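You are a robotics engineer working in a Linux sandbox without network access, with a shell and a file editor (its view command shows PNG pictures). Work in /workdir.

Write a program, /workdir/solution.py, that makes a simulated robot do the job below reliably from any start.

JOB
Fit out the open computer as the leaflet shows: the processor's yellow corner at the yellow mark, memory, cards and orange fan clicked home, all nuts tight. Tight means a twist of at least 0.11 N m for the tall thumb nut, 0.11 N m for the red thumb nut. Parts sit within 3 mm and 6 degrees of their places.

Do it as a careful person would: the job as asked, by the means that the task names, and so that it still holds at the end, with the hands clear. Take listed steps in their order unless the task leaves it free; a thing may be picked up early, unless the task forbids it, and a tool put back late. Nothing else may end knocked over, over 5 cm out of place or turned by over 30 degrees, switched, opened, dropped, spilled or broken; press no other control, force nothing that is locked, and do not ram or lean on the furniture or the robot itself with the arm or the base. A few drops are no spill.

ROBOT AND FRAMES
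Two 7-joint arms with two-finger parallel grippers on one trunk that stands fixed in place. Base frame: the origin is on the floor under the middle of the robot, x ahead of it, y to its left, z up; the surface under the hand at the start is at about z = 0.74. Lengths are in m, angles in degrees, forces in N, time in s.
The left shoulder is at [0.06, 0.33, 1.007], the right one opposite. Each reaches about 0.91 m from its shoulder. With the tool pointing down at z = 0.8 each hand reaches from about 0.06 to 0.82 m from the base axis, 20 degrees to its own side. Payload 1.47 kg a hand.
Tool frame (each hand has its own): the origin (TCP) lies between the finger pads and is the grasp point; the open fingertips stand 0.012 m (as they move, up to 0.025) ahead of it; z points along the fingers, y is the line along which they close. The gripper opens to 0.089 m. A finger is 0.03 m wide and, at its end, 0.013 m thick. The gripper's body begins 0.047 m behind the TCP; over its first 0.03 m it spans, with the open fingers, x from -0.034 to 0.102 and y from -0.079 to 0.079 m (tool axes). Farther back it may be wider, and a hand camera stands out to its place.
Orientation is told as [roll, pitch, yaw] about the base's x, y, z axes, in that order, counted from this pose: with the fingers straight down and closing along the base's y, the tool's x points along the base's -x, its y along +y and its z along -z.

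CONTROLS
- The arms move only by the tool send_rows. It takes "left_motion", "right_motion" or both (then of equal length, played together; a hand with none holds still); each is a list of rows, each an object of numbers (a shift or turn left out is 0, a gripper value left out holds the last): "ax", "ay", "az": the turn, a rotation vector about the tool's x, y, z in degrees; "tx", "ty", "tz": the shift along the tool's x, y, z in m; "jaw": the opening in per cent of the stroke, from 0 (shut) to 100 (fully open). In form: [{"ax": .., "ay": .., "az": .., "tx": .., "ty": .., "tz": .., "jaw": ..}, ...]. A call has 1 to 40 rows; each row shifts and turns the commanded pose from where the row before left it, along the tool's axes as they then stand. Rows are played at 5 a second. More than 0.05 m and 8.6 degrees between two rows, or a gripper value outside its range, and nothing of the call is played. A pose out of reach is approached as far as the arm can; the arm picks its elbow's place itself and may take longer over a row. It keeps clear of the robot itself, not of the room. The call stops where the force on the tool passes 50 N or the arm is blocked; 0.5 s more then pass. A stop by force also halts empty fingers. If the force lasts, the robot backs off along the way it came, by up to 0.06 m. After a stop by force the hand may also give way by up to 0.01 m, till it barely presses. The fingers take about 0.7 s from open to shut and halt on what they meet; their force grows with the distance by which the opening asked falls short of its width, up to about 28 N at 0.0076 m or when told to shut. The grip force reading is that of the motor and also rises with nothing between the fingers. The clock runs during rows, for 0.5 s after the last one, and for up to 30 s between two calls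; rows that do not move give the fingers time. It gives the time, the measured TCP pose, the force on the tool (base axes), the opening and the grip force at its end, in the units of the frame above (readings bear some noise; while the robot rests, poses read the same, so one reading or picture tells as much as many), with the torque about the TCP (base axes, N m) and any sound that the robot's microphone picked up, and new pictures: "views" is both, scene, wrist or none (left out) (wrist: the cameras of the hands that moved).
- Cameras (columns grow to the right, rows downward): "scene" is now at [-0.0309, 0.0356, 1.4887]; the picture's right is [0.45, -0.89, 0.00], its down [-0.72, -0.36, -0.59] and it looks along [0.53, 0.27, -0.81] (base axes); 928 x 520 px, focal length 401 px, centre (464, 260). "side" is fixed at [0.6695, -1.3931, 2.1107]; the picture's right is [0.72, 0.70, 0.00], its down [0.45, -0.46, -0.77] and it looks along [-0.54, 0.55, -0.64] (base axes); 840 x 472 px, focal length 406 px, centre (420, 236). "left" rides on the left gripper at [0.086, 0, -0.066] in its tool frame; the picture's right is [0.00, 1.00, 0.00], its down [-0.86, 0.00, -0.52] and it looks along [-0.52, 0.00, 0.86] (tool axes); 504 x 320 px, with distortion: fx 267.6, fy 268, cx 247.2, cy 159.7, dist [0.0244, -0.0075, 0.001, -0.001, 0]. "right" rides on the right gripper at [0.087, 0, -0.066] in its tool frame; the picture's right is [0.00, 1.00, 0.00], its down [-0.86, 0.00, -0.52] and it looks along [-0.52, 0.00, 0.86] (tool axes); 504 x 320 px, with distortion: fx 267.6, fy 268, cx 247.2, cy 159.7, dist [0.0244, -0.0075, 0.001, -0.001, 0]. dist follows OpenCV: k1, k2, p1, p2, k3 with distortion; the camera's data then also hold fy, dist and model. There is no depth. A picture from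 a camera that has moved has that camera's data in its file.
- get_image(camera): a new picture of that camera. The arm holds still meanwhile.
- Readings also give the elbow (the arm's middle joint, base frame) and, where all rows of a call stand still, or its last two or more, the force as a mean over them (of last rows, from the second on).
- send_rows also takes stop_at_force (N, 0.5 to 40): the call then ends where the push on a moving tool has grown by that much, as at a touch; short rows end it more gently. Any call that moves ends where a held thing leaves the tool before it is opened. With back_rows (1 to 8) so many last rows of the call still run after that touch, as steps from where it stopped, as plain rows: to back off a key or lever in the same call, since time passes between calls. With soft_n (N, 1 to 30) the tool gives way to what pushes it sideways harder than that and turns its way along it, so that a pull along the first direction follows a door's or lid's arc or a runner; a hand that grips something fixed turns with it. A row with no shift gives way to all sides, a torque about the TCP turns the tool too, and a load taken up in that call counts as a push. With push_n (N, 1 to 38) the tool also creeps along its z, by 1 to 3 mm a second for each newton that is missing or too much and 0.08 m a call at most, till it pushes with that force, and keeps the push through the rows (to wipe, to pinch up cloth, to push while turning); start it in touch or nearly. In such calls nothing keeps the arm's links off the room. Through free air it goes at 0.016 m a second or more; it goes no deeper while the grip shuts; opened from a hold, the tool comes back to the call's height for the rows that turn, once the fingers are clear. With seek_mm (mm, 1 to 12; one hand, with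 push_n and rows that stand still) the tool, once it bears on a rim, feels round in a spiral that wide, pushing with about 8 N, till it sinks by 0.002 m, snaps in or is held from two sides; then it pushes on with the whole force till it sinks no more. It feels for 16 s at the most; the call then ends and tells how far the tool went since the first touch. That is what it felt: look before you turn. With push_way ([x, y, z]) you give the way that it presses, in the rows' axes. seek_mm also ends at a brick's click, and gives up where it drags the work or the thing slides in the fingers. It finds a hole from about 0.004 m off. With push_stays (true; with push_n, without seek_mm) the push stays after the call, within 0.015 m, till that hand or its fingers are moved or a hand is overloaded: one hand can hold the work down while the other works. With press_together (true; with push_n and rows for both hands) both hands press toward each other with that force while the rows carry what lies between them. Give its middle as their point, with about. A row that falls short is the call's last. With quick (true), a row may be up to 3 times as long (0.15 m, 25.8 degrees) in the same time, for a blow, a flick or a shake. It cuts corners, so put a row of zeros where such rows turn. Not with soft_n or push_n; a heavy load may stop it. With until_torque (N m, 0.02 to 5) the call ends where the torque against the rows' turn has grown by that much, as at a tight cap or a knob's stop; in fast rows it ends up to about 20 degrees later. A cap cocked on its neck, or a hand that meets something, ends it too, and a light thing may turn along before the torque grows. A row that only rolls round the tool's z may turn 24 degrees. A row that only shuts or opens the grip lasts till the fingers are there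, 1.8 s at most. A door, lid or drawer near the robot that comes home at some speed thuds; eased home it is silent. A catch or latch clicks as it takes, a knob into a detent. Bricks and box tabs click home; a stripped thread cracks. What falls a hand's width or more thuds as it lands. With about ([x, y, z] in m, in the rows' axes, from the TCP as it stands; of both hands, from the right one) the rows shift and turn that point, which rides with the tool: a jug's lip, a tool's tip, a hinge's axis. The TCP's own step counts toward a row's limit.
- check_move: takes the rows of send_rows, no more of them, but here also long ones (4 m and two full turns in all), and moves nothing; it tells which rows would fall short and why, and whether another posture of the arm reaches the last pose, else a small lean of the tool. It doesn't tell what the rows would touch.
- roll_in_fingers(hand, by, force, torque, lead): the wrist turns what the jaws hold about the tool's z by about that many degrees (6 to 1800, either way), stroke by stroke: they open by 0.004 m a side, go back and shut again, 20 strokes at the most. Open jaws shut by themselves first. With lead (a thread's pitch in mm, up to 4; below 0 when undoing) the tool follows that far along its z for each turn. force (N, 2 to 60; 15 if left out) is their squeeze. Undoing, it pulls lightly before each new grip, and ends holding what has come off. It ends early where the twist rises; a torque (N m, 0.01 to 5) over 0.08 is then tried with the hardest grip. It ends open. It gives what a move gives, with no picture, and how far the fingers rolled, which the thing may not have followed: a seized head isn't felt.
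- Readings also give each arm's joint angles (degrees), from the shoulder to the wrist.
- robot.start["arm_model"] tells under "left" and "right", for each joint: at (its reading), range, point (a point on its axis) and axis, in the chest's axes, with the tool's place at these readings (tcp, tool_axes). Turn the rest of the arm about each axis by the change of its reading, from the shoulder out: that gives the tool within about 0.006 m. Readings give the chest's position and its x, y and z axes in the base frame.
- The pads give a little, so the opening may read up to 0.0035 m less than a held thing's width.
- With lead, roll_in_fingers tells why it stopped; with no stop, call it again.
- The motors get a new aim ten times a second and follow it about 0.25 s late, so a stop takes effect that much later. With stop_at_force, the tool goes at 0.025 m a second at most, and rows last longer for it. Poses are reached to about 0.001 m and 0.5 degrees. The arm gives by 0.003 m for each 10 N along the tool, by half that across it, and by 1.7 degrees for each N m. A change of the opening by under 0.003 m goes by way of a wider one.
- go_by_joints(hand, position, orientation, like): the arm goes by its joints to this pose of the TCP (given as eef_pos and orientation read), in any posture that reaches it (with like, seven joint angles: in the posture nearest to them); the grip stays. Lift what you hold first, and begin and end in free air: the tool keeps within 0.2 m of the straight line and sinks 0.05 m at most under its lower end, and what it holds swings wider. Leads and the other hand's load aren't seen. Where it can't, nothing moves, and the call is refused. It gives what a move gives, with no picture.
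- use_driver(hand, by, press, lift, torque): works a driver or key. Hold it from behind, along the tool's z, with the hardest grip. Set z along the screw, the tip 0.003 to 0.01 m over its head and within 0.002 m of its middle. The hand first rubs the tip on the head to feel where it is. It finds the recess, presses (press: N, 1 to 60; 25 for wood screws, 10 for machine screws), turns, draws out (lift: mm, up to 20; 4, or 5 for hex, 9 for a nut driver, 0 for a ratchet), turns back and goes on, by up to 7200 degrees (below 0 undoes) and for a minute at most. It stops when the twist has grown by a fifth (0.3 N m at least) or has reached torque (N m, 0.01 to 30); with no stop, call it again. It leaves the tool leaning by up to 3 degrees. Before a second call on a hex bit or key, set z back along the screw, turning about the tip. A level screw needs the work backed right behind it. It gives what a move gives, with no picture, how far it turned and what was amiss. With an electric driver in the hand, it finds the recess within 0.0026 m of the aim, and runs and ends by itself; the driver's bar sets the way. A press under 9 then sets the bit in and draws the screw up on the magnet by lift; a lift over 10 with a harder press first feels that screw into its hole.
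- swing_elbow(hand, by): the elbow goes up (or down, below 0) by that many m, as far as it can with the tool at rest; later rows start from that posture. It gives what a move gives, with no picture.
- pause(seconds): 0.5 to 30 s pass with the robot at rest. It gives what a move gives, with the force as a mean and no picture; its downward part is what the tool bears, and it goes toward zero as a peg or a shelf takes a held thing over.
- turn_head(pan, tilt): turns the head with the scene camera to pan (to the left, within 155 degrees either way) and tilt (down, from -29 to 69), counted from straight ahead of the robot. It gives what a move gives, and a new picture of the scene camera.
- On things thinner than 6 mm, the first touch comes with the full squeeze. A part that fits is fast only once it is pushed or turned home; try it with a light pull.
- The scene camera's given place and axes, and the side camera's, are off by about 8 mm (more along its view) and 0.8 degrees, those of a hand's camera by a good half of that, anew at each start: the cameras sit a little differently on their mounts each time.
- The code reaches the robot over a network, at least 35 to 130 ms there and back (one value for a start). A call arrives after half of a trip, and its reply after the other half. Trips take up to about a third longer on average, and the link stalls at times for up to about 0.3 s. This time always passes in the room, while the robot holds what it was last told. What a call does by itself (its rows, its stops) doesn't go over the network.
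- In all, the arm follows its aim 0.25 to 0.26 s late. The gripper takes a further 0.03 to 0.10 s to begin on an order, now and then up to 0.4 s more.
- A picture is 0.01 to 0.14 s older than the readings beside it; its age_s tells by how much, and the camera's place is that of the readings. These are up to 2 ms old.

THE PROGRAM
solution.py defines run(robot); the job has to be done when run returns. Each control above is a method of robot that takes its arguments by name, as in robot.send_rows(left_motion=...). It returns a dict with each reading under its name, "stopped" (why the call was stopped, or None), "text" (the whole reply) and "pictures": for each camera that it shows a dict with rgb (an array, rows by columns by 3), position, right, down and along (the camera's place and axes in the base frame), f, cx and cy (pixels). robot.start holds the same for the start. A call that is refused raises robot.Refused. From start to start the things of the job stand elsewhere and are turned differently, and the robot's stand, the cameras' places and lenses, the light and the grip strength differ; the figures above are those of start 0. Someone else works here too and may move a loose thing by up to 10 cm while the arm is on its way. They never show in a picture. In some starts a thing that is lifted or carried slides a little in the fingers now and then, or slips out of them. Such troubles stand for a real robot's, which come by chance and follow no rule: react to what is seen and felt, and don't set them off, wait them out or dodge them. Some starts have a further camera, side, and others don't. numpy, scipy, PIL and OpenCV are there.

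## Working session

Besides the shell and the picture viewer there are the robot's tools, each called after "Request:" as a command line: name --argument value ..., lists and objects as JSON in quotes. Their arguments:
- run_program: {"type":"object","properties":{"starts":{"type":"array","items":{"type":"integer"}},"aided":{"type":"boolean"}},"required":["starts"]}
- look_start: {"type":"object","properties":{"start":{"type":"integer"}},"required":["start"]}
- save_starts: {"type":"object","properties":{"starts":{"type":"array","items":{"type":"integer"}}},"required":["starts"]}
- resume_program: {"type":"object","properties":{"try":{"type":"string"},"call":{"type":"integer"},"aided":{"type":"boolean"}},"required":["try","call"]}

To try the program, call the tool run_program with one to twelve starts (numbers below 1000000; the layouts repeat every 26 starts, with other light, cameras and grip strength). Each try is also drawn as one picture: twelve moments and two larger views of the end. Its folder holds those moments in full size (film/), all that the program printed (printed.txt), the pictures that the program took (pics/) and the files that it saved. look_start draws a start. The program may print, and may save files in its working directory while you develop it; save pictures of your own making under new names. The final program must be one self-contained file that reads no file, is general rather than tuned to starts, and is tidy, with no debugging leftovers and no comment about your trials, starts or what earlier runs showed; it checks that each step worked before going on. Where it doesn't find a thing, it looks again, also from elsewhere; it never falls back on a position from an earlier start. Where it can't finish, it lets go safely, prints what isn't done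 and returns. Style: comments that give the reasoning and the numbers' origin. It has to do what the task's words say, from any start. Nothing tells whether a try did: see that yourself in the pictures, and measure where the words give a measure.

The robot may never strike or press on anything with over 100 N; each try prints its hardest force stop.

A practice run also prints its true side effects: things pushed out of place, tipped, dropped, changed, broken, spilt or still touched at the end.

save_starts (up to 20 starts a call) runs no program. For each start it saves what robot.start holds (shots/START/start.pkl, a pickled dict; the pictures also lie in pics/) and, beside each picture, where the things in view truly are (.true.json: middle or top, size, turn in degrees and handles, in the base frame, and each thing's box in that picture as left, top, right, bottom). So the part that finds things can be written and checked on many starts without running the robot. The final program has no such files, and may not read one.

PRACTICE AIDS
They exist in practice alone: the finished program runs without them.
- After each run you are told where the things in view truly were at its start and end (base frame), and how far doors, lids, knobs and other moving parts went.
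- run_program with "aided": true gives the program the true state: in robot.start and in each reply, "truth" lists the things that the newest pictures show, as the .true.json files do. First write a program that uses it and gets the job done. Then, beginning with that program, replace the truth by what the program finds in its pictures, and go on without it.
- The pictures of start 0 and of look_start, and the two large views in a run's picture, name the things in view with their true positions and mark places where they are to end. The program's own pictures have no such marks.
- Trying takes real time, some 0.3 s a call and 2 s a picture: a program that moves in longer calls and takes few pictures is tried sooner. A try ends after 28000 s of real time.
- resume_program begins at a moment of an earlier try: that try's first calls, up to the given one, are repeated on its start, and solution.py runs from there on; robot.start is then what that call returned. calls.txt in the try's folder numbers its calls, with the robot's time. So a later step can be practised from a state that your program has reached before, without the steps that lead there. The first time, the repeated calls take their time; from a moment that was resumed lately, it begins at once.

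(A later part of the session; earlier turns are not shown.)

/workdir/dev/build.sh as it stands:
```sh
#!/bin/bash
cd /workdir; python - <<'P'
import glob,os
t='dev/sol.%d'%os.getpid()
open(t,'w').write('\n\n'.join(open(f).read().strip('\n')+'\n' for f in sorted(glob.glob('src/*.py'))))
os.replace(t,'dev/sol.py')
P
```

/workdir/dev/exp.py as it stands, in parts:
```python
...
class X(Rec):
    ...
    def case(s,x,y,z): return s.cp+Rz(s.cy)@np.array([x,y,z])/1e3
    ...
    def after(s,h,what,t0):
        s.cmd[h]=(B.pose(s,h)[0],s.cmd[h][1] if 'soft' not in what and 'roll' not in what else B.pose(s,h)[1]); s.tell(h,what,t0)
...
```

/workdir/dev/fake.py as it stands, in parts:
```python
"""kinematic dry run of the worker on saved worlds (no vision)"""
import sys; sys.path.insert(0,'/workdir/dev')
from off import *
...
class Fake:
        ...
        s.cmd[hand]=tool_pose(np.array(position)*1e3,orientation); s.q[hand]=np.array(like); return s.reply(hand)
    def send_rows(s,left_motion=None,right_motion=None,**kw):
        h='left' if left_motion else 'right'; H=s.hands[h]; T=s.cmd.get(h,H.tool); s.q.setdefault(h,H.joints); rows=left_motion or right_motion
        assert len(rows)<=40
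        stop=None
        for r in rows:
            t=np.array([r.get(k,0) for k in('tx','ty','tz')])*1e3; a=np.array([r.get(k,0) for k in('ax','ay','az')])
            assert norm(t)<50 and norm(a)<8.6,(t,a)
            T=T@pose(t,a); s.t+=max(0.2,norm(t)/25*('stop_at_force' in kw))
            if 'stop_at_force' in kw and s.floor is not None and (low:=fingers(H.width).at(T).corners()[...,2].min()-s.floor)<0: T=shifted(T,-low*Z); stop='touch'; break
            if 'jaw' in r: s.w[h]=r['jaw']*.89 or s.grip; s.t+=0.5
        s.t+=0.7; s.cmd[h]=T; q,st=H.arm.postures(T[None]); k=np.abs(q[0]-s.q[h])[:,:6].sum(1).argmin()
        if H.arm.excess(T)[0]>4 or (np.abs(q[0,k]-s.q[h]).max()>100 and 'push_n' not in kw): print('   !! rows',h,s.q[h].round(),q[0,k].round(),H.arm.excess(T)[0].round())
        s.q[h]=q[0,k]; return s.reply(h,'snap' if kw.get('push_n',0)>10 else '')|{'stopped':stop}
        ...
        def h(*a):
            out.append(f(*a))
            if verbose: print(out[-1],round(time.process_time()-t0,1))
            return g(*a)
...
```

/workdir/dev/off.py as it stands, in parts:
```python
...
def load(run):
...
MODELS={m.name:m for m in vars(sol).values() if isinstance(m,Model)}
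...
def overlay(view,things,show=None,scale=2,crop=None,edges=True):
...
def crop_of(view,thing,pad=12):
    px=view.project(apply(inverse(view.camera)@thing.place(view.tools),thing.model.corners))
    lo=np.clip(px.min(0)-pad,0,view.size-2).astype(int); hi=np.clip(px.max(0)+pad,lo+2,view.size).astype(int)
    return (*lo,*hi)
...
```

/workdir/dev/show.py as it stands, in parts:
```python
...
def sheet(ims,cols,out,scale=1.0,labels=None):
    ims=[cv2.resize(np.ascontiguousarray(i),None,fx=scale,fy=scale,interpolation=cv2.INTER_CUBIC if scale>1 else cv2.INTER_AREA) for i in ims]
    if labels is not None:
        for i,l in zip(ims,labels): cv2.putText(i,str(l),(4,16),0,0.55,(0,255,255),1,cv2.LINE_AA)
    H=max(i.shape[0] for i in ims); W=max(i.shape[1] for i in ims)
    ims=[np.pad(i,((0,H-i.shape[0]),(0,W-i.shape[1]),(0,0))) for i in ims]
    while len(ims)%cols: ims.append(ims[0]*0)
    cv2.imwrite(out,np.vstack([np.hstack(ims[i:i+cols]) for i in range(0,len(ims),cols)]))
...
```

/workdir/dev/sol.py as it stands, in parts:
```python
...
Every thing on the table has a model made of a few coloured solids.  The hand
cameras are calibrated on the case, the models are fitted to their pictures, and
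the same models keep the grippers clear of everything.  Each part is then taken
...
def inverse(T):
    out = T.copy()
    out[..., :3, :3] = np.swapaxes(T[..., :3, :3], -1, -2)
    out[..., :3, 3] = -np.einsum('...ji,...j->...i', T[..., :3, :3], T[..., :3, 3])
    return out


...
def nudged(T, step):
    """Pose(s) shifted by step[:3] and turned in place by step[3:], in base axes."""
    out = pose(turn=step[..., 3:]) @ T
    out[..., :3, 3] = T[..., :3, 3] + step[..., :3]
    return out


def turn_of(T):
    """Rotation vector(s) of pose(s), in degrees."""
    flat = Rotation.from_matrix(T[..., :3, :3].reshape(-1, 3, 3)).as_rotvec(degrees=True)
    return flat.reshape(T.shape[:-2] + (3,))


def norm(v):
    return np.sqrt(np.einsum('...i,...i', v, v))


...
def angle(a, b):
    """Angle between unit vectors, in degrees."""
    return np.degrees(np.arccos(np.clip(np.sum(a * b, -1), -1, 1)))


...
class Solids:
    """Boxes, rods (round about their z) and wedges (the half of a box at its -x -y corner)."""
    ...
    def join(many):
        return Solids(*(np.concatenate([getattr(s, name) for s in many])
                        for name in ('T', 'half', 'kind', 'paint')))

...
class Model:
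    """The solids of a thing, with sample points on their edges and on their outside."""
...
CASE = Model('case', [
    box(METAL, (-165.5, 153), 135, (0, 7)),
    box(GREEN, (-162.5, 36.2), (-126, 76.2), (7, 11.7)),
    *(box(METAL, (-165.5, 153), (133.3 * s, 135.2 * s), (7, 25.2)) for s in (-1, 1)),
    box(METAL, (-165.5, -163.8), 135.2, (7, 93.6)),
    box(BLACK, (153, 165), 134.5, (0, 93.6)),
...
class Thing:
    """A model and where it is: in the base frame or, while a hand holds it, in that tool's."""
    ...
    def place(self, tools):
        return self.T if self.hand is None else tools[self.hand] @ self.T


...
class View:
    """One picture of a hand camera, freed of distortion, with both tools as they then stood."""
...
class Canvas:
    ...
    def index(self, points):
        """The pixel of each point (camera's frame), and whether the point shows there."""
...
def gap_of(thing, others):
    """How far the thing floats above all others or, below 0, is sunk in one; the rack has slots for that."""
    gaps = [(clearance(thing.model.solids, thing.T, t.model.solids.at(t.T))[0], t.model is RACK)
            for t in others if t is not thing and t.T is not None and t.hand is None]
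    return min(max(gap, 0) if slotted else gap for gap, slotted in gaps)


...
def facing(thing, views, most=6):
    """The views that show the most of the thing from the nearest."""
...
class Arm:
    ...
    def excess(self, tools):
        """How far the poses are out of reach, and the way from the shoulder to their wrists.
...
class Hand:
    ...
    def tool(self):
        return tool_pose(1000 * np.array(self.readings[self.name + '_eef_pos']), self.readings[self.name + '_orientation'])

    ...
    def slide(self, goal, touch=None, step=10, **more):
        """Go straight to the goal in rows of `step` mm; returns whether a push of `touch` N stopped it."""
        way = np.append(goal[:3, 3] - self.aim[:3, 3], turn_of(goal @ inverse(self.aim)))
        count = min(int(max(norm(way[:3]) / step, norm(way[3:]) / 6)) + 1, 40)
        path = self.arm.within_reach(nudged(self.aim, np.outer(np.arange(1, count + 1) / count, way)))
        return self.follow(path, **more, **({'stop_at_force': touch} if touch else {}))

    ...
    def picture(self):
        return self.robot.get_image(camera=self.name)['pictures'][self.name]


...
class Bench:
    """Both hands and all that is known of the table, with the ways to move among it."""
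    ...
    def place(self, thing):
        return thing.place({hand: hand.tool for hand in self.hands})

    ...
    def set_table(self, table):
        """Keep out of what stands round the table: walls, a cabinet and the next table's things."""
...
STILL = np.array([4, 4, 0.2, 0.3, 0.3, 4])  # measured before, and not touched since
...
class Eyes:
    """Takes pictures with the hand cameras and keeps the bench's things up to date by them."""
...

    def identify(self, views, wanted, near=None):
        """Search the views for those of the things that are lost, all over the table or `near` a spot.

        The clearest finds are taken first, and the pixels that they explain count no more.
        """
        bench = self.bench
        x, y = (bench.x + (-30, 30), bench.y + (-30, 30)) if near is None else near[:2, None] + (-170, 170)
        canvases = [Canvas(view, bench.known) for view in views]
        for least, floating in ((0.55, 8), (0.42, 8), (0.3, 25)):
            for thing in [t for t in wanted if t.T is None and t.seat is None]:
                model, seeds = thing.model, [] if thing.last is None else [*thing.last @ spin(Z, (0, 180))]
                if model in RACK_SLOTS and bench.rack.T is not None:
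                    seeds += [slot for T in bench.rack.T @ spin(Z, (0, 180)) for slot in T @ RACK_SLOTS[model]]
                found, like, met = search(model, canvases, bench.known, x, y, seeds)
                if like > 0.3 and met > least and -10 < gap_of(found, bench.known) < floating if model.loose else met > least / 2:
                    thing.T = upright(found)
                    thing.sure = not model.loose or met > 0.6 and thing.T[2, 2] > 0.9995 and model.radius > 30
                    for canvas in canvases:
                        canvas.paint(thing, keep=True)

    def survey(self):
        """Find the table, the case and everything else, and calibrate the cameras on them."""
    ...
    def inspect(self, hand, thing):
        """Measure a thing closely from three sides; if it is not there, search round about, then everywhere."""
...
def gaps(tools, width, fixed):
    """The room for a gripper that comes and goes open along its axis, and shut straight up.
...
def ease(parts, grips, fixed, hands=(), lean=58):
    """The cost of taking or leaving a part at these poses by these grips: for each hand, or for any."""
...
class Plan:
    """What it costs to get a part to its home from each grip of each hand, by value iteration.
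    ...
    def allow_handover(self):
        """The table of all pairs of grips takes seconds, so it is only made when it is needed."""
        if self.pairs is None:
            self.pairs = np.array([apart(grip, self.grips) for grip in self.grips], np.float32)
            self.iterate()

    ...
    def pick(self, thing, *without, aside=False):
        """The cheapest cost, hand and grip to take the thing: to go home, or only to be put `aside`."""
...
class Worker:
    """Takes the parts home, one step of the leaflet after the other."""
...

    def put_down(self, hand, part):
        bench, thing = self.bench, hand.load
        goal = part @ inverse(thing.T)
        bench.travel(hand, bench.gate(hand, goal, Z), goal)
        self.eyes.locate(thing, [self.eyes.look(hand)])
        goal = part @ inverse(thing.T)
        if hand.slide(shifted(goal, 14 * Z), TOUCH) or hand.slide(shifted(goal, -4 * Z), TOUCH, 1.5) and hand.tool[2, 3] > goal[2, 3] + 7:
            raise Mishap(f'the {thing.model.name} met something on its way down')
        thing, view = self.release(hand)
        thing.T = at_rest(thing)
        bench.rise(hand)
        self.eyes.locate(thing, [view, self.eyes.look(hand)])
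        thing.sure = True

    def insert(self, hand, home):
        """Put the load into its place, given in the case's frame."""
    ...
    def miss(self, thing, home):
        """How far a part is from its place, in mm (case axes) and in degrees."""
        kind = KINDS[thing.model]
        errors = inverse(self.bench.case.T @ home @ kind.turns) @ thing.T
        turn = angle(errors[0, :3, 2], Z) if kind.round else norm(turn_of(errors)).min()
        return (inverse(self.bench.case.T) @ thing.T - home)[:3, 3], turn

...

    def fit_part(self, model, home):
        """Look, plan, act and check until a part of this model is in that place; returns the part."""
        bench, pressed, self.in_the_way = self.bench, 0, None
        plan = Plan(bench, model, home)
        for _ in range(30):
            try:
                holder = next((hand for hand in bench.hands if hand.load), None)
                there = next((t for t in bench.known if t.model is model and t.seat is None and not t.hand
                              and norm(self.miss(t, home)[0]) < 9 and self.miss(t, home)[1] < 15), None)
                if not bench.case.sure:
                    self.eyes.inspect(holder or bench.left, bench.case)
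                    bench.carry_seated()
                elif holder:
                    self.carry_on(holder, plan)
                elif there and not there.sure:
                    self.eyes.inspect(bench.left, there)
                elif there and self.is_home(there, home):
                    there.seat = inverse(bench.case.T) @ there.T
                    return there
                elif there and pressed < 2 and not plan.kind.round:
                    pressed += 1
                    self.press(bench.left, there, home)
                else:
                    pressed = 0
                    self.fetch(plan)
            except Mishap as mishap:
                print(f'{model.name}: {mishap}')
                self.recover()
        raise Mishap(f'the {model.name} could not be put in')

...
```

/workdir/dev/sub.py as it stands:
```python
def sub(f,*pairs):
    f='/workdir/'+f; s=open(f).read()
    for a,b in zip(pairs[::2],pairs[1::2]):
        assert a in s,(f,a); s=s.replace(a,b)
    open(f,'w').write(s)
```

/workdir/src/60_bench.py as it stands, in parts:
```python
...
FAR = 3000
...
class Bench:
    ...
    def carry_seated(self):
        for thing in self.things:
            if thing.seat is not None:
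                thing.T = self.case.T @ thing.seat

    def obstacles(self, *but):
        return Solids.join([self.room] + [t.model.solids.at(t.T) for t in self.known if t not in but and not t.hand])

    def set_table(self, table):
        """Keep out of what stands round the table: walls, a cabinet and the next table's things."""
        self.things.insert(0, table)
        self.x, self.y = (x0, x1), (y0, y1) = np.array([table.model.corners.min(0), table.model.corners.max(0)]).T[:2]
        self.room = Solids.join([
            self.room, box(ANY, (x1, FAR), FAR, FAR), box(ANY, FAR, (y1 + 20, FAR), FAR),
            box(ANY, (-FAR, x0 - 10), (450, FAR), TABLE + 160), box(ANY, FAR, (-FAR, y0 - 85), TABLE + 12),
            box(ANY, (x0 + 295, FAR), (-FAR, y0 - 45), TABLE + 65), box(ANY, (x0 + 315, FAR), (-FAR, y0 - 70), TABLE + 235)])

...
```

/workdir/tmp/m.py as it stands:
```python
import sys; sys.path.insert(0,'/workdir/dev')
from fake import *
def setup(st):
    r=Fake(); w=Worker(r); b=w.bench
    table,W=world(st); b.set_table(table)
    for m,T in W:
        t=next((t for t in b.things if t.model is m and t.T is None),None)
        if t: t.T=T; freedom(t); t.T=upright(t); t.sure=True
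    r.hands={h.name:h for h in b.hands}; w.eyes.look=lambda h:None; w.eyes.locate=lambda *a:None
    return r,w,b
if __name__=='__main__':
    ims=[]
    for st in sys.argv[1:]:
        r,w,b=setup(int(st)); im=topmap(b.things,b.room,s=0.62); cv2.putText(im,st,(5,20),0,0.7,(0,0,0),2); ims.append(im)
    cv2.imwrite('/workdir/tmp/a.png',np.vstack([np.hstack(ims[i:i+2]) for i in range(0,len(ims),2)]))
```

View /workdir/tmp/a.png

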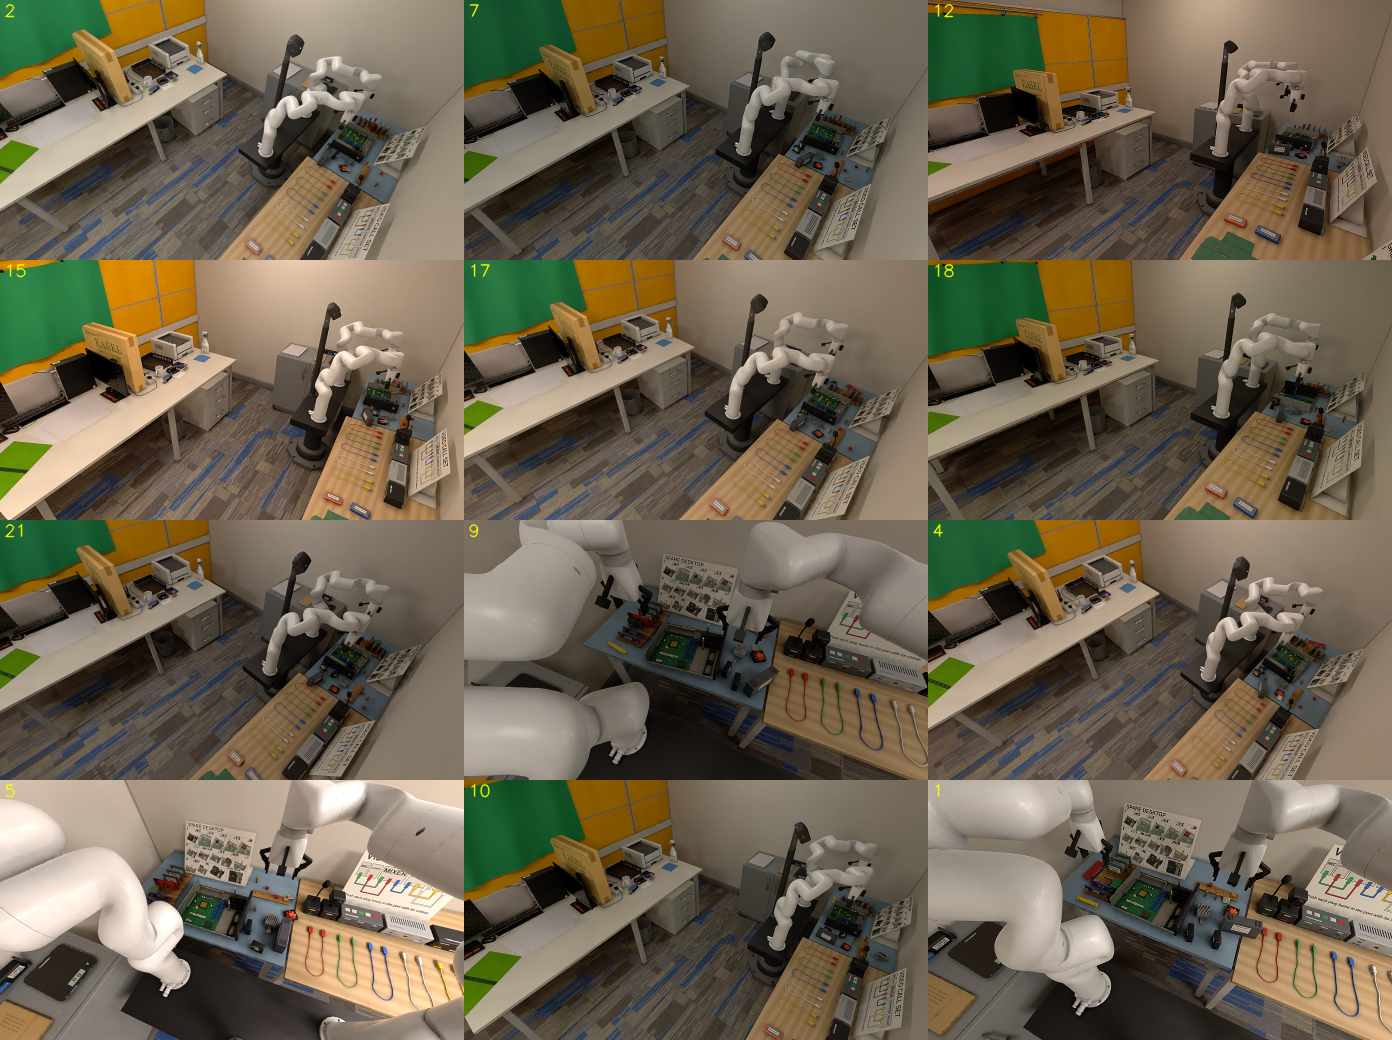

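```bash
cd /workdir && python - <<'P'
import sys; sys.path.insert(0,'dev')
from sub import sub
sub('src/60_bench.py',"box(ANY, (-FAR, x0 - 10), (450, FAR), TABLE + 160)","box(ANY, (-FAR, x0 - 150), (y1 - 330, FAR), TABLE + 160)")
P
cat > tmp/d.py <<'P'
import sys; sys.path.insert(0,'/workdir/tmp')
from m import *
def why(st,model,k=0,n=6):
    r,w,b=setup(st)
    for m,home in STEPS:
        if m is model: break
        t=next((t for t in b.things if t.model is m and t.seat is None)); t.seat=home; b.carry_seated()
    p=Plan(b,m,home); p.allow_handover(); t=[t for t in b.things if t.model is m][k]
    g=p.grips; T=t.T@g['T']; tilt=angle(T[:,:3,2],-Z); fixed=b.obstacles(t)
    print('==',st,m.name,t.T[:3,3],'up',t.T[2,:3],'pick',p.pick(t)[0])
    ex=np.min([h.arm.excess(T)[0] for h in b.hands],0)
    some=np.flatnonzero((tilt<65)&(ex<5)); gp=np.array([gaps(T[i:i+1],g['width'][i],fixed)[0] for i in some])
    e=ease(t.T,g,fixed,b.hands)
    print(len(some),'reachable; min excess',ex[tilt<65].min().round())
    for j in np.argsort(-gp)[:n]:
        i=some[j]; print(' tilt',tilt[i].round(),'w',g['width'][i],'y',g['T'][i,:3,1],'z',g['T'][i,:3,2],'gap',gp[j].round(1),'ease',e[:,i],'onward',p.onward[:,i],'ex',ex[i].round())
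    return r,w,b,p,t
if __name__=='__main__':
    for st in (0,1,5,21): why(st,NETWORK,n=4)
    why(2,DISK,0,2); why(2,DISK,1,2);why(2,DISK,2,2); why(7,TALL_NUT,0,3); why(7,TALL_NUT,1,3)
P
python tmp/d.py
```

```text
== 0 network card [475.35 732.77 736.75] up [-0.15  0.98  0.1 ] pick inf
60 reachable; min excess -265.0
 tilt 8.0 w 60.0 y [0. 0. 1.] z [ 0.26 -0.97  0.  ] gap -15.9 ease [inf inf] onward [24.89 24.45] ex -109.0
 tilt 8.0 w 60.0 y [ 0.  0. -1.] z [ 0.26 -0.97  0.  ] gap -15.9 ease [inf inf] onward [24.89 24.45] ex -109.0
 tilt 13.0 w 73.0 y [-1.  0.  0.] z [ 0.   -0.97 -0.26] gap -17.0 ease [inf inf] onward [23.28 19.4 ] ex -186.0
 tilt 13.0 w 73.0 y [1. 0. 0.] z [ 0.   -0.97 -0.26] gap -17.0 ease [inf inf] onward [21.29 18.41] ex -186.0
== 1 network card [531.97 521.33 753.26] up [ 0.03  1.   -0.09] pick inf
64 reachable; min excess -328.0
 tilt 10.0 w 73.0 y [1. 0. 0.] z [ 0.   -0.97  0.26] gap -2.5 ease [inf inf] onward [20.07 16.65] ex -201.0
 tilt 10.0 w 73.0 y [-1.  0.  0.] z [ 0.   -0.97  0.26] gap -2.5 ease [inf inf] onward [20.07 16.65] ex -201.0
 tilt 10.0 w 73.0 y [-1.  0.  0.] z [ 0.   -0.97  0.26] gap -2.9 ease [inf inf] onward [20.69 16.81] ex -203.0
 tilt 10.0 w 73.0 y [1. 0. 0.] z [ 0.   -0.97  0.26] gap -2.9 ease [inf inf] onward [20.69 16.81] ex -203.0
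== 5 network card [430.   709.23 751.32] up [-0.44  0.9  -0.01] pick inf
54 reachable; min excess -253.0
 tilt 4.0 w 60.0 y [ 0.  0. -1.] z [ 0.5  -0.87  0.  ] gap -0.7 ease [inf inf] onward [34.84 37.62] ex -178.0
 tilt 19.0 w 60.0 y [ 0.  0. -1.] z [ 0.71 -0.71  0.  ] gap -6.4 ease [inf inf] onward [27.25 26.22] ex -221.0
 tilt 19.0 w 60.0 y [0. 0. 1.] z [ 0.71 -0.71  0.  ] gap -6.4 ease [inf inf] onward [27.25 26.22] ex -221.0
 tilt 4.0 w 60.0 y [0. 0. 1.] z [ 0.5  -0.87  0.  ] gap -11.3 ease [inf inf] onward [34.84 37.62] ex -178.0
== 21 network card [560.22 663.33 745.91] up [-0.16  0.99  0.06] pick inf
66 reachable; min excess -266.0
 tilt 15.0 w 73.0 y [1. 0. 0.] z [ 0.   -0.97 -0.26] gap -3.3 ease [inf inf] onward [18.57 18.41] ex -136.0
 tilt 15.0 w 73.0 y [1. 0. 0.] z [ 0.   -0.97 -0.26] gap -5.3 ease [inf inf] onward [18.35 18.19] ex -139.0
 tilt 7.0 w 60.0 y [ 0.  0. -1.] z [ 0.26 -0.97  0.  ] gap -6.7 ease [inf inf] onward [25.34 24.45] ex -104.0
 tilt 7.0 w 60.0 y [0. 0. 1.] z [ 0.26 -0.97  0.  ] gap -6.7 ease [inf inf] onward [25.34 24.45] ex -104.0
== 2 disk drive [673.36 598.42 787.  ] up [0. 0. 1.] pick 0.23604602585031706
165 reachable; min excess -78.0
 tilt 30.0 w 9.5 y [0. 1. 0.] z [-0.5   0.   -0.87] gap 8.0 ease [2.47  inf] onward [ 3.57 29.09] ex -66.0
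 tilt 30.0 w 9.5 y [ 0. -1.  0.] z [-0.5   0.   -0.87] gap 8.0 ease [1.11  inf] onward [1.48 2.84] ex -72.0
== 2 disk drive [715.68 601.64 787.  ] up [-0.  0.  1.] pick 1.3369153746440903
135 reachable; min excess -36.0
 tilt 30.0 w 9.5 y [0. 1. 0.] z [-0.5   0.   -0.87] gap 8.0 ease [2.71  inf] onward [ 3.57 29.09] ex -24.0
 tilt 30.0 w 9.5 y [ 0. -1.  0.] z [-0.5   0.   -0.87] gap 8.0 ease [1.29  inf] onward [1.48 2.84] ex -30.0
== 2 disk drive [758.14 604.79 787.  ] up [ 0. -0.  1.] pick inf
0 reachable; min excess 6.0
== 7 tall thumb nut [701.19 154.56 763.55] up [ 0. -0.  1.] pick 0.07031436117428806
110 reachable; min excess -214.0
 tilt 0.0 w 17.4 y [0. 1. 0.] z [ 0.  0. -1.] gap 8.0 ease [0.32  inf] onward [0. 7.] ex -46.0
 tilt 0.0 w 17.4 y [ 0. -1.  0.] z [ 0.  0. -1.] gap 8.0 ease [0.07  inf] onward [0. 7.] ex -46.0
 tilt 15.0 w 17.4 y [0. 1. 0.] z [ 0.26  0.   -0.97] gap 8.0 ease [0.53  inf] onward [6.85 7.85] ex -110.0
== 7 tall thumb nut [898.53  82.56 763.55] up [-0. -0.  1.] pick inf
10 reachable; min excess -14.0
 tilt 60.0 w 17.4 y [0. 1. 0.] z [-0.87  0.   -0.5 ] gap -16.2 ease [inf inf] onward [11.05 12.05] ex -1.0
 tilt 60.0 w 17.4 y [ 0. -1.  0.] z [-0.87  0.   -0.5 ] gap -17.4 ease [inf inf] onward [inf inf] ex -1.0
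 tilt 45.0 w 17.4 y [-0.5  -0.87  0.  ] z [-0.61  0.35 -0.71] gap -61.4 ease [inf inf] onward [ 9.58 10.58] ex -4.0
```

```bash
cd /workdir && df -h . | tail -1; du -sh runs; ls runs/017_start9 runs/017_start9/pics | head -30; head -5 runs/017_start9/calls.txt | cut -c1-200; python - <<'P'
import pickle
s=pickle.load(open('/workdir/runs/016_start0/shots.pkl','rb'))
print(s[0].keys()); print(s[0]['truth'][:3])
P
```

```text
/dev/vda        252G  2.8G   79G   4% /
888M	runs
runs/017_start9:
calls.txt
film
film.png
log.txt
pics
printed.txt
shots.pkl
solution.py

runs/017_start9/pics:
000_left.json
000_left.png
000_right.json
000_right.png
000_scene.json
000_scene.png
000_side.json
000_side.png
013_left.json
013_left.png
014_right.json
014_right.png
026_left.json
026_left.png
027_right.json
027_right.png
041_left.json
041_left.png
042_right.json
1 5.3 s go_by_joints
2 6.2 s go_by_joints
3 8.5 s go_by_joints
4 9.5 s send_rows
5 10.9 s send_rows
dict_keys(['position', 'right', 'down', 'along', 'f', 'cx', 'cy', 'fy', 'dist', 'model', 'age_s', 'rgb', 'hand', 'tcp', 'ori', 'truth', 'tag', 'q', 'width', 'cmd', 'cmds', 'last'])
[{'name': 'open computer case', 'centre': [0.466, 0.351, 0.787], 'size': [0.331, 0.27, 0.094], 'yaw': -88.0, 'tilt': 0, 'foot_top_z': [0.74, 0.834]}, {'name': 'processor', 'centre': [0.58, -0.043, 0.754], 'size': [0.038, 0.038, 0.005], 'yaw': 142.0, 'tilt': 39, 'foot_top_z': [0.74, 0.767]}, {'name': 'heat sink', 'centre': [0.534, 0.127, 0.757], 'size': [0.12, 0.054, 0.035], 'yaw': -2.0, 'tilt': 0, 'foot_top_z': [0.74, 0.775]}]
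```

```bash
cd /workdir && cat > dev/hooks.py <<'P'


# ======================================================== development hooks (not in the final program)
import os, pickle, time, traceback, builtins
np.set_printoptions(precision=1, suppress=True, linewidth=200)
_ST = int(os.getcwd().rsplit('start', 1)[1].split('_')[0])
_LOG, _REC = open('log.txt', 'w'), open('rec.pkl', 'wb')
class _G: t = 0; calls = 0; truth = []; views = 0; depth = 0; met = []; bench = None; short = []; side = None
def _log(*a): builtins.print(f'{_G.t:6.1f} c{time.process_time():4.0f} #{_G.calls:<4}' + '  ' * _G.depth, *a, file=_LOG, flush=True)
def _rec(*a): pickle.dump(a, _REC); _REC.flush()
def print(s):
    _log('PRINT', s)
    if 'in place' not in s: _G.short.append(f'{_G.t:.0f} {s}')
def _arr(s): return s.T, s.half, s.kind, s.paint
def _state():
    b = _G.bench
    return dict(things=[(t.model.name, t.T, t.hand and t.hand.name, t.seat, t.sure, t.last) for t in b.things], x=b.x, y=b.y, room=_arr(b.room),
                mounts={h.name: h.mount.copy() for h in b.hands}, gains={h.name: h.gain.copy() for h in b.hands}, calls=_G.calls, t=_G.t,
                hands={h.name: (h.aim, h.grip, h.nominal) for h in b.hands}, readings={k: v for k, v in b.left.readings.items() if k not in ('pictures', 'truth')})
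def _versus(t):
    if t.T is None: return 'LOST'
    T = _G.bench.place(t); n = 'open computer case' if t.model is CASE else t.model.name
    c = [l for l in _G.truth if l['name'] == n]; tilt = angle(T[:3, 2], Z); yaw = np.degrees(np.arctan2(T[1, 0], T[0, 0]))
    if not c: return f'at {T[:3, 3]} yaw {yaw:.0f} tilt {tilt:.0f}'
    l = min(c, key=lambda l: norm(np.array(l['centre']) * 1e3 - T[:3, 3]))
    d = T[:3, 3] - np.array(l['centre']) * 1e3 + (47 * Z if t.model is CASE else 0)
    return f"err {d} yaw {yaw:.0f}/{l['yaw']:.0f} tilt {tilt:.0f}/{l['tilt']}" + (' BAD' if norm(d) > 3.2 else '')
class _Robot:
    def __init__(s, r): s.r, s.start, s.Refused = r, r.start, r.Refused
    def __getattr__(s, name):
        def call(**a):
            try: out = getattr(s.r, name)(**a)
            except s.Refused as e:
                _G.calls += 1; _log('REFUSED', name, str(e)[:200]); raise
            _G.calls += 1
            if name == 'get_image':
                _G.truth = out.get('truth') or []; return out
            t0, _G.t = _G.t, out['time_s']
            h = a.get('hand') or ('left' if 'left_motion' in a else 'right'); rows = a.get(h + '_motion', [])
            what = ' '.join(f'{k}={v}' for k, v in a.items() if k in ('stop_at_force', 'push_n', 'seek_mm', 'soft_n', 'by', 'torque'))
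            d = np.sum([[r.get(k, 0) for k in ('tx', 'ty', 'tz')] for r in rows], 0) * 1e3 if rows else ''
            jaw = [round(r['jaw'] * .89, 1) for r in rows if 'jaw' in r] or ''
            text = [x for x in out['text'].split('\n') if not x.startswith(('left_', 'right_', 'time_s', 'chest', 'head', 'truth', 'It is shown'))]
            _log('.', name[:2], h[0], len(rows) or '', d, jaw, what, '->', np.array(out[h + '_eef_pos']) * 1e3, np.array(out[h + '_orientation']), 'F', np.array(out[h + '_force']),
                 f"w{out[h + '_width'] * 1e3:.1f} dt{_G.t - t0:.1f}", 'STOP' if out['stopped'] else '', ' | '.join(text)[:260])
            return out
        return call
def _wrap(cls, name, before=None, after=None):
    f = getattr(cls, name)
    def g(self, *a, **k):
        if before: before(*a)
        _G.depth += 1
        try: out = f(self, *a, **k)
        finally: _G.depth -= 1
        if after: after(out, *a)
        return out
    setattr(cls, name, g)
_fit = fit
def fit(*a, **k):
    out = _fit(*a, **k); _G.met.append(out); return out
_search = search
def search(model, *a):
    found, like, met = out = _search(model, *a)
    _log('search', model.name, f'like {like:.2f} met {met:.2f} gap {gap_of(found, _G.bench.known):.0f}', _versus(found)); return out
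def _looked(v, hand):
    v.id = _G.views; _G.views += 1
    _rec('view', v.id, dict(hand=hand.name, tools={h.name: T.copy() for h, T in v.tools.items()}, grippers=_arr(v.grippers), focal=v.focal, centre=v.centre,
                            png=cv2.imencode('.png', v.rgb, [cv2.IMWRITE_PNG_COMPRESSION, 1])[1], truth=_G.truth, calls=_G.calls))
    _log('view', v.id, hand.name)
_ix = lambda t: _G.bench.things.index(t)
_tilt = lambda T: f'{angle(T[:3, 2], -Z):.0f}'
def _pre_locate(t, views, spread=STILL): _G.met = []; _rec('locate', _ix(t), [v.id for v in views], spread, _state()); _G.T0 = t.T
_wrap(Eyes, 'look', None, _looked)
_locate = Eyes.locate
def _loc(self, t, views, *a):
    _pre_locate(t, views, *a)
    try: _locate(self, t, views, *a)
    finally: _log('locate', t.model.name, 'held' if t.hand else '', [v.id for v in views], 'met', [round(float(m[0]), 2) for m in _G.met], 'moved', (t.T - _G.T0)[:3, 3], turn_of(t.T @ inverse(_G.T0)), _versus(t))
Eyes.locate = _loc
_wrap(Eyes, 'identify', lambda views, wanted, near=None: (_rec('identify', [_ix(t) for t in wanted], [v.id for v in views], near, _state()), _log('identify', [v.id for v in views], near)))
_wrap(Eyes, 'inspect', lambda h, t: (_rec('inspect', _ix(t), _G.views, None, _state()), _log('INSPECT', t.model.name)), lambda out, h, t: _log('inspected', t.model.name, t.sure, _versus(t)))
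_wrap(Eyes, 'survey', None, lambda out: _rec('surveyed', _state()))
def _act(s): _G.short.append(s); _log(s.upper()); _rec('act', s, _state())
_wrap(Worker, 'take', lambda h, t, g: (_act(('>' if t.hand else t.model.name[:4] + ':') + h.name[0].upper() + _tilt(_G.bench.place(t) @ g['T'])), _log('grip', g['T'][:3, 1:].T.ravel(), g['width'])))
_wrap(Worker, 'put_down', lambda h, p: _act('v' + _tilt(p @ inverse(h.load.T))))
_wrap(Worker, 'insert', lambda h, p: _act('i' + _tilt(_G.bench.case.T @ p @ inverse(h.load.T))))
_wrap(Worker, 'press', lambda *a: _act('press'))
_wrap(Worker, 'screw', lambda *a: _act('s'))
_wrap(Worker, 'recover', lambda *a: _log('RECOVER'))
_wrap(Worker, 'fit_part', lambda m, h: (_log('=====', m.name), _rec('step', m.name, _state())))
_wrap(Worker, 'is_home', None, lambda out, t, home: _log('is_home', out, *_G.worker.miss(t, home)))
_init = Worker.__init__
def _winit(self, robot): _init(self, robot); _G.bench, _G.worker = self.bench, self
Worker.__init__ = _winit
_run = run
def run(robot):
    robot = _Robot(robot)
    try: dev_run(robot)
    except Exception: _log(traceback.format_exc()); _G.short.append('EXC ' + ' | '.join(traceback.format_exc().strip().split('\n')[-4:])[-300:])
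    if _G.bench: _rec('end', _state())
    builtins.print(f't {_G.t:.0f} cpu {time.process_time():.0f} views {_G.views}', ' '.join(_G.short)[:900])
def dev_run(robot): _run(robot)
P
cat > dev/mk.sh <<'P'
#!/bin/bash
# dev/mk.sh [mode file]: solution.py = program + hooks + mode
cd /workdir; dev/build.sh; cat dev/sol.py dev/hooks.py $1 > solution.py; python -m py_compile solution.py
P
chmod +x dev/mk.sh
cat > dev/mode_survey.py <<'P'
def dev_run(robot):
    w = Worker(robot); b = w.bench; w.eyes.survey()
    _G.short.append('lost ' + str([t.model.name for t in b.things if t.T is None]))
    for t in b.things:
        if t.model.loose and not t.sure:
            try: w.eyes.inspect(b.left, t)
            except Mishap as m: print(str(m))
            s = _versus(t)
            if 'BAD' in s: _G.short.append(t.model.name + ' ' + s)
P
dev/mk.sh dev/mode_survey.py
```

```text
(no output)
```

Request:
run_program --starts '[9,0]' --aided true

```text
start 9: the program ran to its end; ended at 235 s after 111 calls; force stops 0; side effects: none; picture: runs/018_start9/film.png
truly, at the start (base frame, m): open computer case middle [0.514, 0.287, 0.787], turned -84.0 degrees; processor middle [0.655, -0.022, 0.742], turned -168.0 degrees; heat sink middle [0.592, 0.045, 0.757], turned -3.0 degrees; disk drive middle [0.62, 0.585, 0.787], turned -93.0 degrees; disk drive middle [0.662, 0.583, 0.787], turned -93.0 degrees; disk drive middle [0.704, 0.581, 0.787], turned -93.0 degrees; clamp bar middle [0.388, 0.628, 0.745], turned -101.0 degrees; case fan middle [0.457, 0.076, 0.77], turned -98.0 degrees; case fan middle [0.412, 0.022, 0.77], turned -87.0 degrees; power supply middle [0.446, -0.075, 0.781], turned 146.0 degrees; tall thumb nut middle [0.714, 0.067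, 0.763], turned -153.0 degrees; tall thumb nut middle [0.807, 0.046, 0.773], turned -159.0 degrees; orange fan middle [0.602, -0.045, 0.749], turned -61.0 degrees; memory stick middle [0.452, 0.594, 0.768], turned -3.0 degrees; memory stick middle [0.494, 0.592, 0.768], turned -3.0 degrees; graphics card middle [0.572, 0.596, 0.784], turned -93.0 degrees
truly, at the end (base frame, m): open computer case middle [0.514, 0.287, 0.787], turned -84.0 degrees; processor middle [0.655, -0.022, 0.742], turned -168.0 degrees; heat sink middle [0.592, 0.045, 0.757], turned -3.0 degrees; disk drive middle [0.62, 0.585, 0.787], turned -93.0 degrees; disk drive middle [0.662, 0.583, 0.787], turned -93.0 degrees; disk drive middle [0.704, 0.581, 0.787], turned -93.0 degrees; clamp bar middle [0.388, 0.628, 0.745], turned -101.0 degrees; case fan middle [0.457, 0.076, 0.77], turned -98.0 degrees; case fan middle [0.412, 0.022, 0.77], turned -87.0 degrees; power supply middle [0.446, -0.075, 0.781], turned 146.0 degrees; tall thumb nut middle [0.714, 0.067, 0.763], turned -153.0 degrees; tall thumb nut middle [0.807, 0.046, 0.773], turned -159.0 degrees; orange fan middle [0.602, -0.045, 0.749], turned -61.0 degrees; memory stick middle [0.452, 0.594, 0.768], turned -3.0 degrees; memory stick middle [0.494, 0.592, 0.768], turned -3.0 degrees; graphics card middle [0.572, 0.596, 0.784], turned -93.0 degrees
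t 235 cpu 168 views 52 lost []

start 0: the program ran to its end; ended at 208 s after 107 calls; force stops 0; side effects: none; picture: runs/018_start0/film.png
truly, at the start (base frame, m): open computer case middle [0.466, 0.351, 0.787], turned -88.0 degrees; processor middle [0.58, -0.043, 0.754], turned 142.0 degrees; heat sink middle [0.534, 0.127, 0.757], turned -2.0 degrees; disk drive middle [0.556, 0.63, 0.787], turned -90.0 degrees; disk drive middle [0.598, 0.63, 0.787], turned -90.0 degrees; disk drive middle [0.64, 0.629, 0.787], turned -90.0 degrees; case fan middle [0.421, 0.118, 0.77], turned -3.0 degrees; case fan middle [0.338, 0.039, 0.77], turned 56.0 degrees; power supply middle [0.446, -0.008, 0.781], turned 91.0 degrees; tall thumb nut middle [0.645, 0.259, 0.763], turned 115.0 degrees; tall thumb nut middle [0.609, 0.07, 0.763], turned 130.0 degrees; orange fan middle [0.554, 0.005, 0.749], turned -106.0 degrees; memory stick middle [0.388, 0.631, 0.768], turned 0.0 degrees; memory stick middle [0.43, 0.631, 0.768], turned 0.0 degrees; graphics card middle [0.508, 0.638, 0.784], turned -91.0 degrees; network card middle [0.473, 0.739, 0.749], turned 58.0 degrees
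truly, at the end (base frame, m): open computer case middle [0.466, 0.351, 0.787], turned -88.0 degrees; processor middle [0.58, -0.043, 0.754], turned 142.0 degrees; heat sink middle [0.534, 0.127, 0.757], turned -2.0 degrees; disk drive middle [0.556, 0.63, 0.787], turned -90.0 degrees; disk drive middle [0.598, 0.63, 0.787], turned -90.0 degrees; disk drive middle [0.64, 0.629, 0.787], turned -90.0 degrees; case fan middle [0.421, 0.118, 0.77], turned -3.0 degrees; case fan middle [0.338, 0.039, 0.77], turned 56.0 degrees; power supply middle [0.446, -0.008, 0.781], turned 91.0 degrees; tall thumb nut middle [0.645, 0.259, 0.763], turned 115.0 degrees; tall thumb nut middle [0.609, 0.07, 0.763], turned 130.0 degrees; orange fan middle [0.554, 0.005, 0.749], turned -106.0 degrees; memory stick middle [0.388, 0.631, 0.768], turned 0.0 degrees; memory stick middle [0.43, 0.631, 0.768], turned 0.0 degrees; graphics card middle [0.508, 0.638, 0.784], turned -91.0 degrees; network card middle [0.473, 0.739, 0.749], turned 58.0 degrees
t 208 cpu 156 views 47 lost [] processor err [-1.5 -0.9 -2.9] yaw 142/142 tilt 44/39 BAD
```

```bash
cd /workdir && grep -v ' \. go\| view ' runs/018_start0/log.txt | cut -c1-170 | head -80; grep ' \. go' runs/018_start0/log.txt | head -5 | cut -c1-250
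```

```text
  72.9 c   6 #50     identify [0, 1, 2, 3, 4, 5, 6, 7, 8, 9, 10, 11, 12, 13, 14, 15, 16, 17, 18, 19] None
  72.9 c  23 #50       search case like 1.07 met 0.36 gap 0 err [6.4 3.3 0. ] yaw -88/-88 tilt 0/0 BAD
 102.5 c  27 #58     identify [0, 1, 2, 3, 4, 5, 6, 7, 8, 9, 10, 11, 12, 13, 14, 15, 16, 17, 18, 19] None
 102.5 c  33 #58       search rack like 0.11 met 0.23 gap 0 at [515.3 629.8 740. ] yaw -0 tilt 0
 102.5 c  36 #58       search peg board like 2.41 met 0.90 gap -0 at [665.2  79.7 740. ] yaw -90 tilt 0
 102.5 c  42 #58       search leaflet like 1.39 met 0.21 gap 0 at [679.5 465.7 740. ] yaw 0 tilt 0
 102.5 c  46 #58       search power supply like 1.74 met 0.75 gap -0 err [ 0.7 -1.1 -0. ] yaw -89/91 tilt 0/0
 102.5 c  49 #58       search graphics card like 1.83 met 0.61 gap 13 err [0.2 0.3 0.6] yaw -91/-91 tilt 0/0
 102.5 c  51 #58       search disk drive like 1.09 met 0.12 gap -1 err [  82.3 -116.2   -7.4] yaw -161/-90 tilt 80/0 BAD
 102.5 c  54 #58       search disk drive like 1.13 met 0.14 gap 3 err [  93.2 -106.1  -10.6] yaw 171/-90 tilt 105/0 BAD
 102.5 c  56 #58       search disk drive like 1.01 met 0.09 gap 1 err [ 96.1 -73.4   1.5] yaw 107/-90 tilt 112/0 BAD
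 102.5 c  60 #58       search heat sink like 0.95 met 0.17 gap 0 err [185.6 475.8   8.8] yaw 88/-2 tilt 38/0 BAD
 102.5 c  62 #58       search case fan like 1.33 met 0.68 gap 0 err [-0.2 -0.9 -0.4] yaw -4/-3 tilt 180/0
 102.5 c  64 #58       search case fan like 1.17 met 0.75 gap -0 err [-0.9 -0.6 -0.4] yaw 57/56 tilt 0/0
 102.5 c  66 #58       search orange fan like 1.49 met 0.66 gap -0 err [ 0.2 -1.   0.5] yaw 165/-106 tilt 0/0
 102.5 c  69 #58       search network card like 1.73 met 0.29 gap 1 err [-2.6 -1.3  2.7] yaw 80/58 tilt 93/90 BAD
 102.5 c  72 #58       search memory stick like 1.48 met 0.75 gap 12 err [-0.2  0.3  0.6] yaw -1/0 tilt 0/0
 102.5 c  74 #58       search memory stick like 1.48 met 0.74 gap 12 err [-0.2  0.3  0.6] yaw 179/0 tilt 0/0
 102.5 c  77 #58       search clamp bar like 2.39 met 0.95 gap 0 at [325.8 658.9 745.1] yaw -0 tilt 0
 102.5 c  79 #58       search processor like 2.85 met 0.32 gap 8 err [-111.4  790.3    4.2] yaw 160/142 tilt 161/39 BAD
 102.5 c  81 #58       search tall thumb nut like 2.11 met 0.94 gap -0 err [-0.  -0.   0.5] yaw -172/115 tilt 0/0
 102.5 c  83 #58       search tall thumb nut like 1.95 met 0.92 gap -0 err [ 0.  -0.4  0.5] yaw -47/130 tilt 0/0
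 102.5 c  85 #58       search red thumb nut like 2.10 met 0.94 gap -0 at [684.2  20.4 759.4] yaw -97 tilt 0
 102.5 c  87 #58       search red thumb nut like 1.91 met 0.24 gap 30 at [508.1 594.2 798.8] yaw -169 tilt 25
 102.5 c  92 #58       search rack like 0.11 met 0.23 gap 0 at [515.3 629.8 740. ] yaw -0 tilt 0
 102.5 c  99 #58       search leaflet like 1.38 met 0.25 gap -0 at [677.9 468.7 740. ] yaw -1 tilt 0
 102.5 c 102 #58       search graphics card like 1.92 met 0.87 gap 0 err [0.3 0.4 0.6] yaw -91/-91 tilt 0/0
 102.5 c 105 #58       search disk drive like 1.06 met 0.79 gap 0 err [0.3 0.6 0.8] yaw 89/-90 tilt 0/0
 102.5 c 108 #58       search disk drive like 0.89 met 0.80 gap 0 err [0.2 0.7 1.1] yaw 89/-90 tilt 0/0
 102.5 c 111 #58       search disk drive like 1.08 met 0.80 gap 0 err [0.2 0.1 1.1] yaw 90/-90 tilt 0/0
 102.5 c 114 #58       search heat sink like 0.80 met 0.81 gap -0 err [-0.3 -0.9  0.5] yaw 178/-2 tilt 0/0
 102.5 c 117 #58       search network card like 2.60 met 0.74 gap -1 err [ 0.5  2.3 -0.4] yaw 59/58 tilt 89/90
 102.5 c 120 #58       search memory stick like 2.08 met 0.89 gap 0 err [-0.3  0.6  0.5] yaw -1/0 tilt 0/0
 102.5 c 123 #58       search memory stick like 2.14 met 0.89 gap 0 err [-0.4  1.1  0.7] yaw -1/0 tilt 0/0
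 102.5 c 125 #58       search processor like 1.25 met 0.68 gap -0 err [-0.9 -1.6  0. ] yaw 144/142 tilt 41/39
 102.5 c 127 #58       search red thumb nut like 2.19 met 0.94 gap -0 at [763.7 203.1 750. ] yaw -117 tilt 0
 102.5 c 127 #58     identify [0, 1, 2, 3, 4, 5, 6, 7, 8, 9, 10, 11, 12, 13, 14, 15, 16, 17, 18, 19] None
 102.5 c 133 #58       search rack like 1.63 met 0.20 gap -7 at [517.  630.8 740. ] yaw 180 tilt 0
 102.5 c 138 #58       search rack like 1.62 met 0.20 gap -6 at [517.4 630.8 740. ] yaw 180 tilt 0
 102.5 c 144 #58       search rack like 1.67 met 0.25 gap -9 at [513.5 630.8 740. ] yaw 180 tilt 0
 154.6 c 150 #70   INSPECT network card
 169.0 c 151 #77   inspected network card True at [472.7 740.1 748. ] yaw 58 tilt 90
 169.0 c 151 #77   INSPECT processor
 176.9 c 152 #83   inspected processor True err [-1.5 -0.9 -2.9] yaw 142/142 tilt 44/39 BAD
 176.9 c 152 #83   INSPECT tall thumb nut
 185.5 c 153 #89   inspected tall thumb nut True err [-0.1  1.4  0.5] yaw -172/115 tilt 0/0
 185.5 c 153 #89   INSPECT tall thumb nut
 192.1 c 154 #95   inspected tall thumb nut True err [-1.4  0.7  0.5] yaw -46/130 tilt 0/0
 192.1 c 154 #95   INSPECT red thumb nut
 200.4 c 155 #101  inspected red thumb nut True at [683.4  21.7 760.3] yaw -97 tilt 0
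 200.4 c 155 #101  INSPECT red thumb nut
 207.8 c 156 #107  inspected red thumb nut True at [764.  204.  746.6] yaw -116 tilt 0
   5.1 c   3 #1      . go r     -> [ 299.8 -350.  1150.1] [-0.1 -0.1 90.1] F [0.  0.3 0.1] w88.8 dt5.1  
  11.4 c   3 #2      . go l     -> [ 454.5  275.  1100.5] [-0.3 -0.1 39.9] F [-0.1  0.3  0.2] w88.7 dt6.3  
  17.5 c   3 #4      . go l     -> [ 484.8  355.  1099. ] [  0.   -0.2 -40. ] F [-0.3 -0.4 -0.4] w88.7 dt6.1  
  21.0 c   3 #6      . go l     -> [ 479.6  298.9 1111.8] [ -0.3  19.8 179.9] F [-0.5 -0.6 -0.5] w88.7 dt3.5  
  22.8 c   4 #8      . go l     -> [390.   62.7 931.7] [ 20.    9.3 151.9] F [ 0.9  0.1 -0.1] w88.7 dt1.8  
```

```bash
cd /workdir && cat > dev/rp.py <<'P'
"""offline replay of recorded tries"""
import sys; sys.path.insert(0,'/workdir/dev')
from fake import *
import glob
def events(run):
    f=open(glob.glob(f'/workdir/runs/{run}*/rec.pkl')[0] if not os.path.exists(f'/workdir/runs/{run}/rec.pkl') else f'/workdir/runs/{run}/rec.pkl','rb'); out=[]
    while True:
        try: out.append(pickle.load(f))
        except (EOFError,pickle.UnpicklingError): return out
class Try:
    def __init__(s,run):
        s.ev=events(run); s.raw={e[1]:e[2] for e in s.ev if e[0]=='view'}
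        s.r=Fake(); s.w=Worker(s.r); s.b=s.w.bench; s.eyes=s.w.eyes; s.H=s.r.hands={h.name:h for h in s.b.hands}; s.cache={}
    def find(s,kind): return [e for e in s.ev if e[0]==kind]
    def restore(s,st):
        b=s.b; b.things=[]
        for n,T,h,seat,sure,last in st['things']:
            m=MODELS[n] if n!='table' else Model('table',[box(CLOTH,st['x'],st['y'],(TABLE-25,TABLE))],1,loose=False)
            t=Thing(m,T); t.seat,t.sure,t.last=seat,sure,last; t.hand=h and s.H[h]; b.things.append(t)
        b.case,b.rack=(next(t for t in b.things if t.model is m) for m in (CASE,RACK))
        b.room=Bench(s.r).room; b.set_table(b.things.pop(0))
        b.left.readings.update(st['readings'])
        for n,h in s.H.items():
            h.mount[:]=st['mounts'][n]; h.gain[:]=st['gains'][n]; h.aim,h.grip,h.nominal=st['hands'][n]; h.load=next((t for t in b.things if t.hand is h),None)
            s.r.cmd[n]=h.aim; s.r.q[n]=h.joints; s.r.w[n]=h.width
        return s
    def view(s,i):
        if i not in s.cache:
            d=s.raw[i]; v=View.__new__(View); v.hand=s.H[d['hand']]; v.tools={s.H[k]:T.copy() for k,T in d['tools'].items()}; v.grippers=Solids(*d['grippers'])
            v.mount,v.gain,v.focal,v.centre=v.hand.mount,v.hand.gain,d['focal'],d['centre']; v.rgb=cv2.imdecode(d['png'],1); v.size=np.array(v.rgb.shape[1::-1]); v.truth=d['truth']; v.id=i; s.cache[i]=v
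        return s.cache[i]
    def views(s,ids): return [s.view(i) for i in ids]
    def of(s,m): return [t for t in s.b.things if t.model is m]
    def show(s,ids,thing=None,pad=20,scale=3,cols=3,edges=True,out='/workdir/tmp/a.png'):
        sheet(s.crops(ids,thing,pad,scale,edges),cols,out,1,ids)
    def crops(s,ids,thing=None,pad=20,scale=3,edges=True):
        return [overlay(v,s.b.known,scale=scale,crop=thing and crop_of(v,thing,pad),edges=edges) for v in s.views(ids)]
P
cat > tmp/d.py <<'P'
import sys; sys.path.insert(0,'/workdir/dev')
from rp import *
t=Try('018_start0'); t.restore(t.find('end')[0][1])
ids=[v.id for v in facing(t.b.rack,t.views(range(20)),4)]
t.show(ids,t.b.rack,5,2,2)
P
python tmp/d.py
```

```text
(no output)
```

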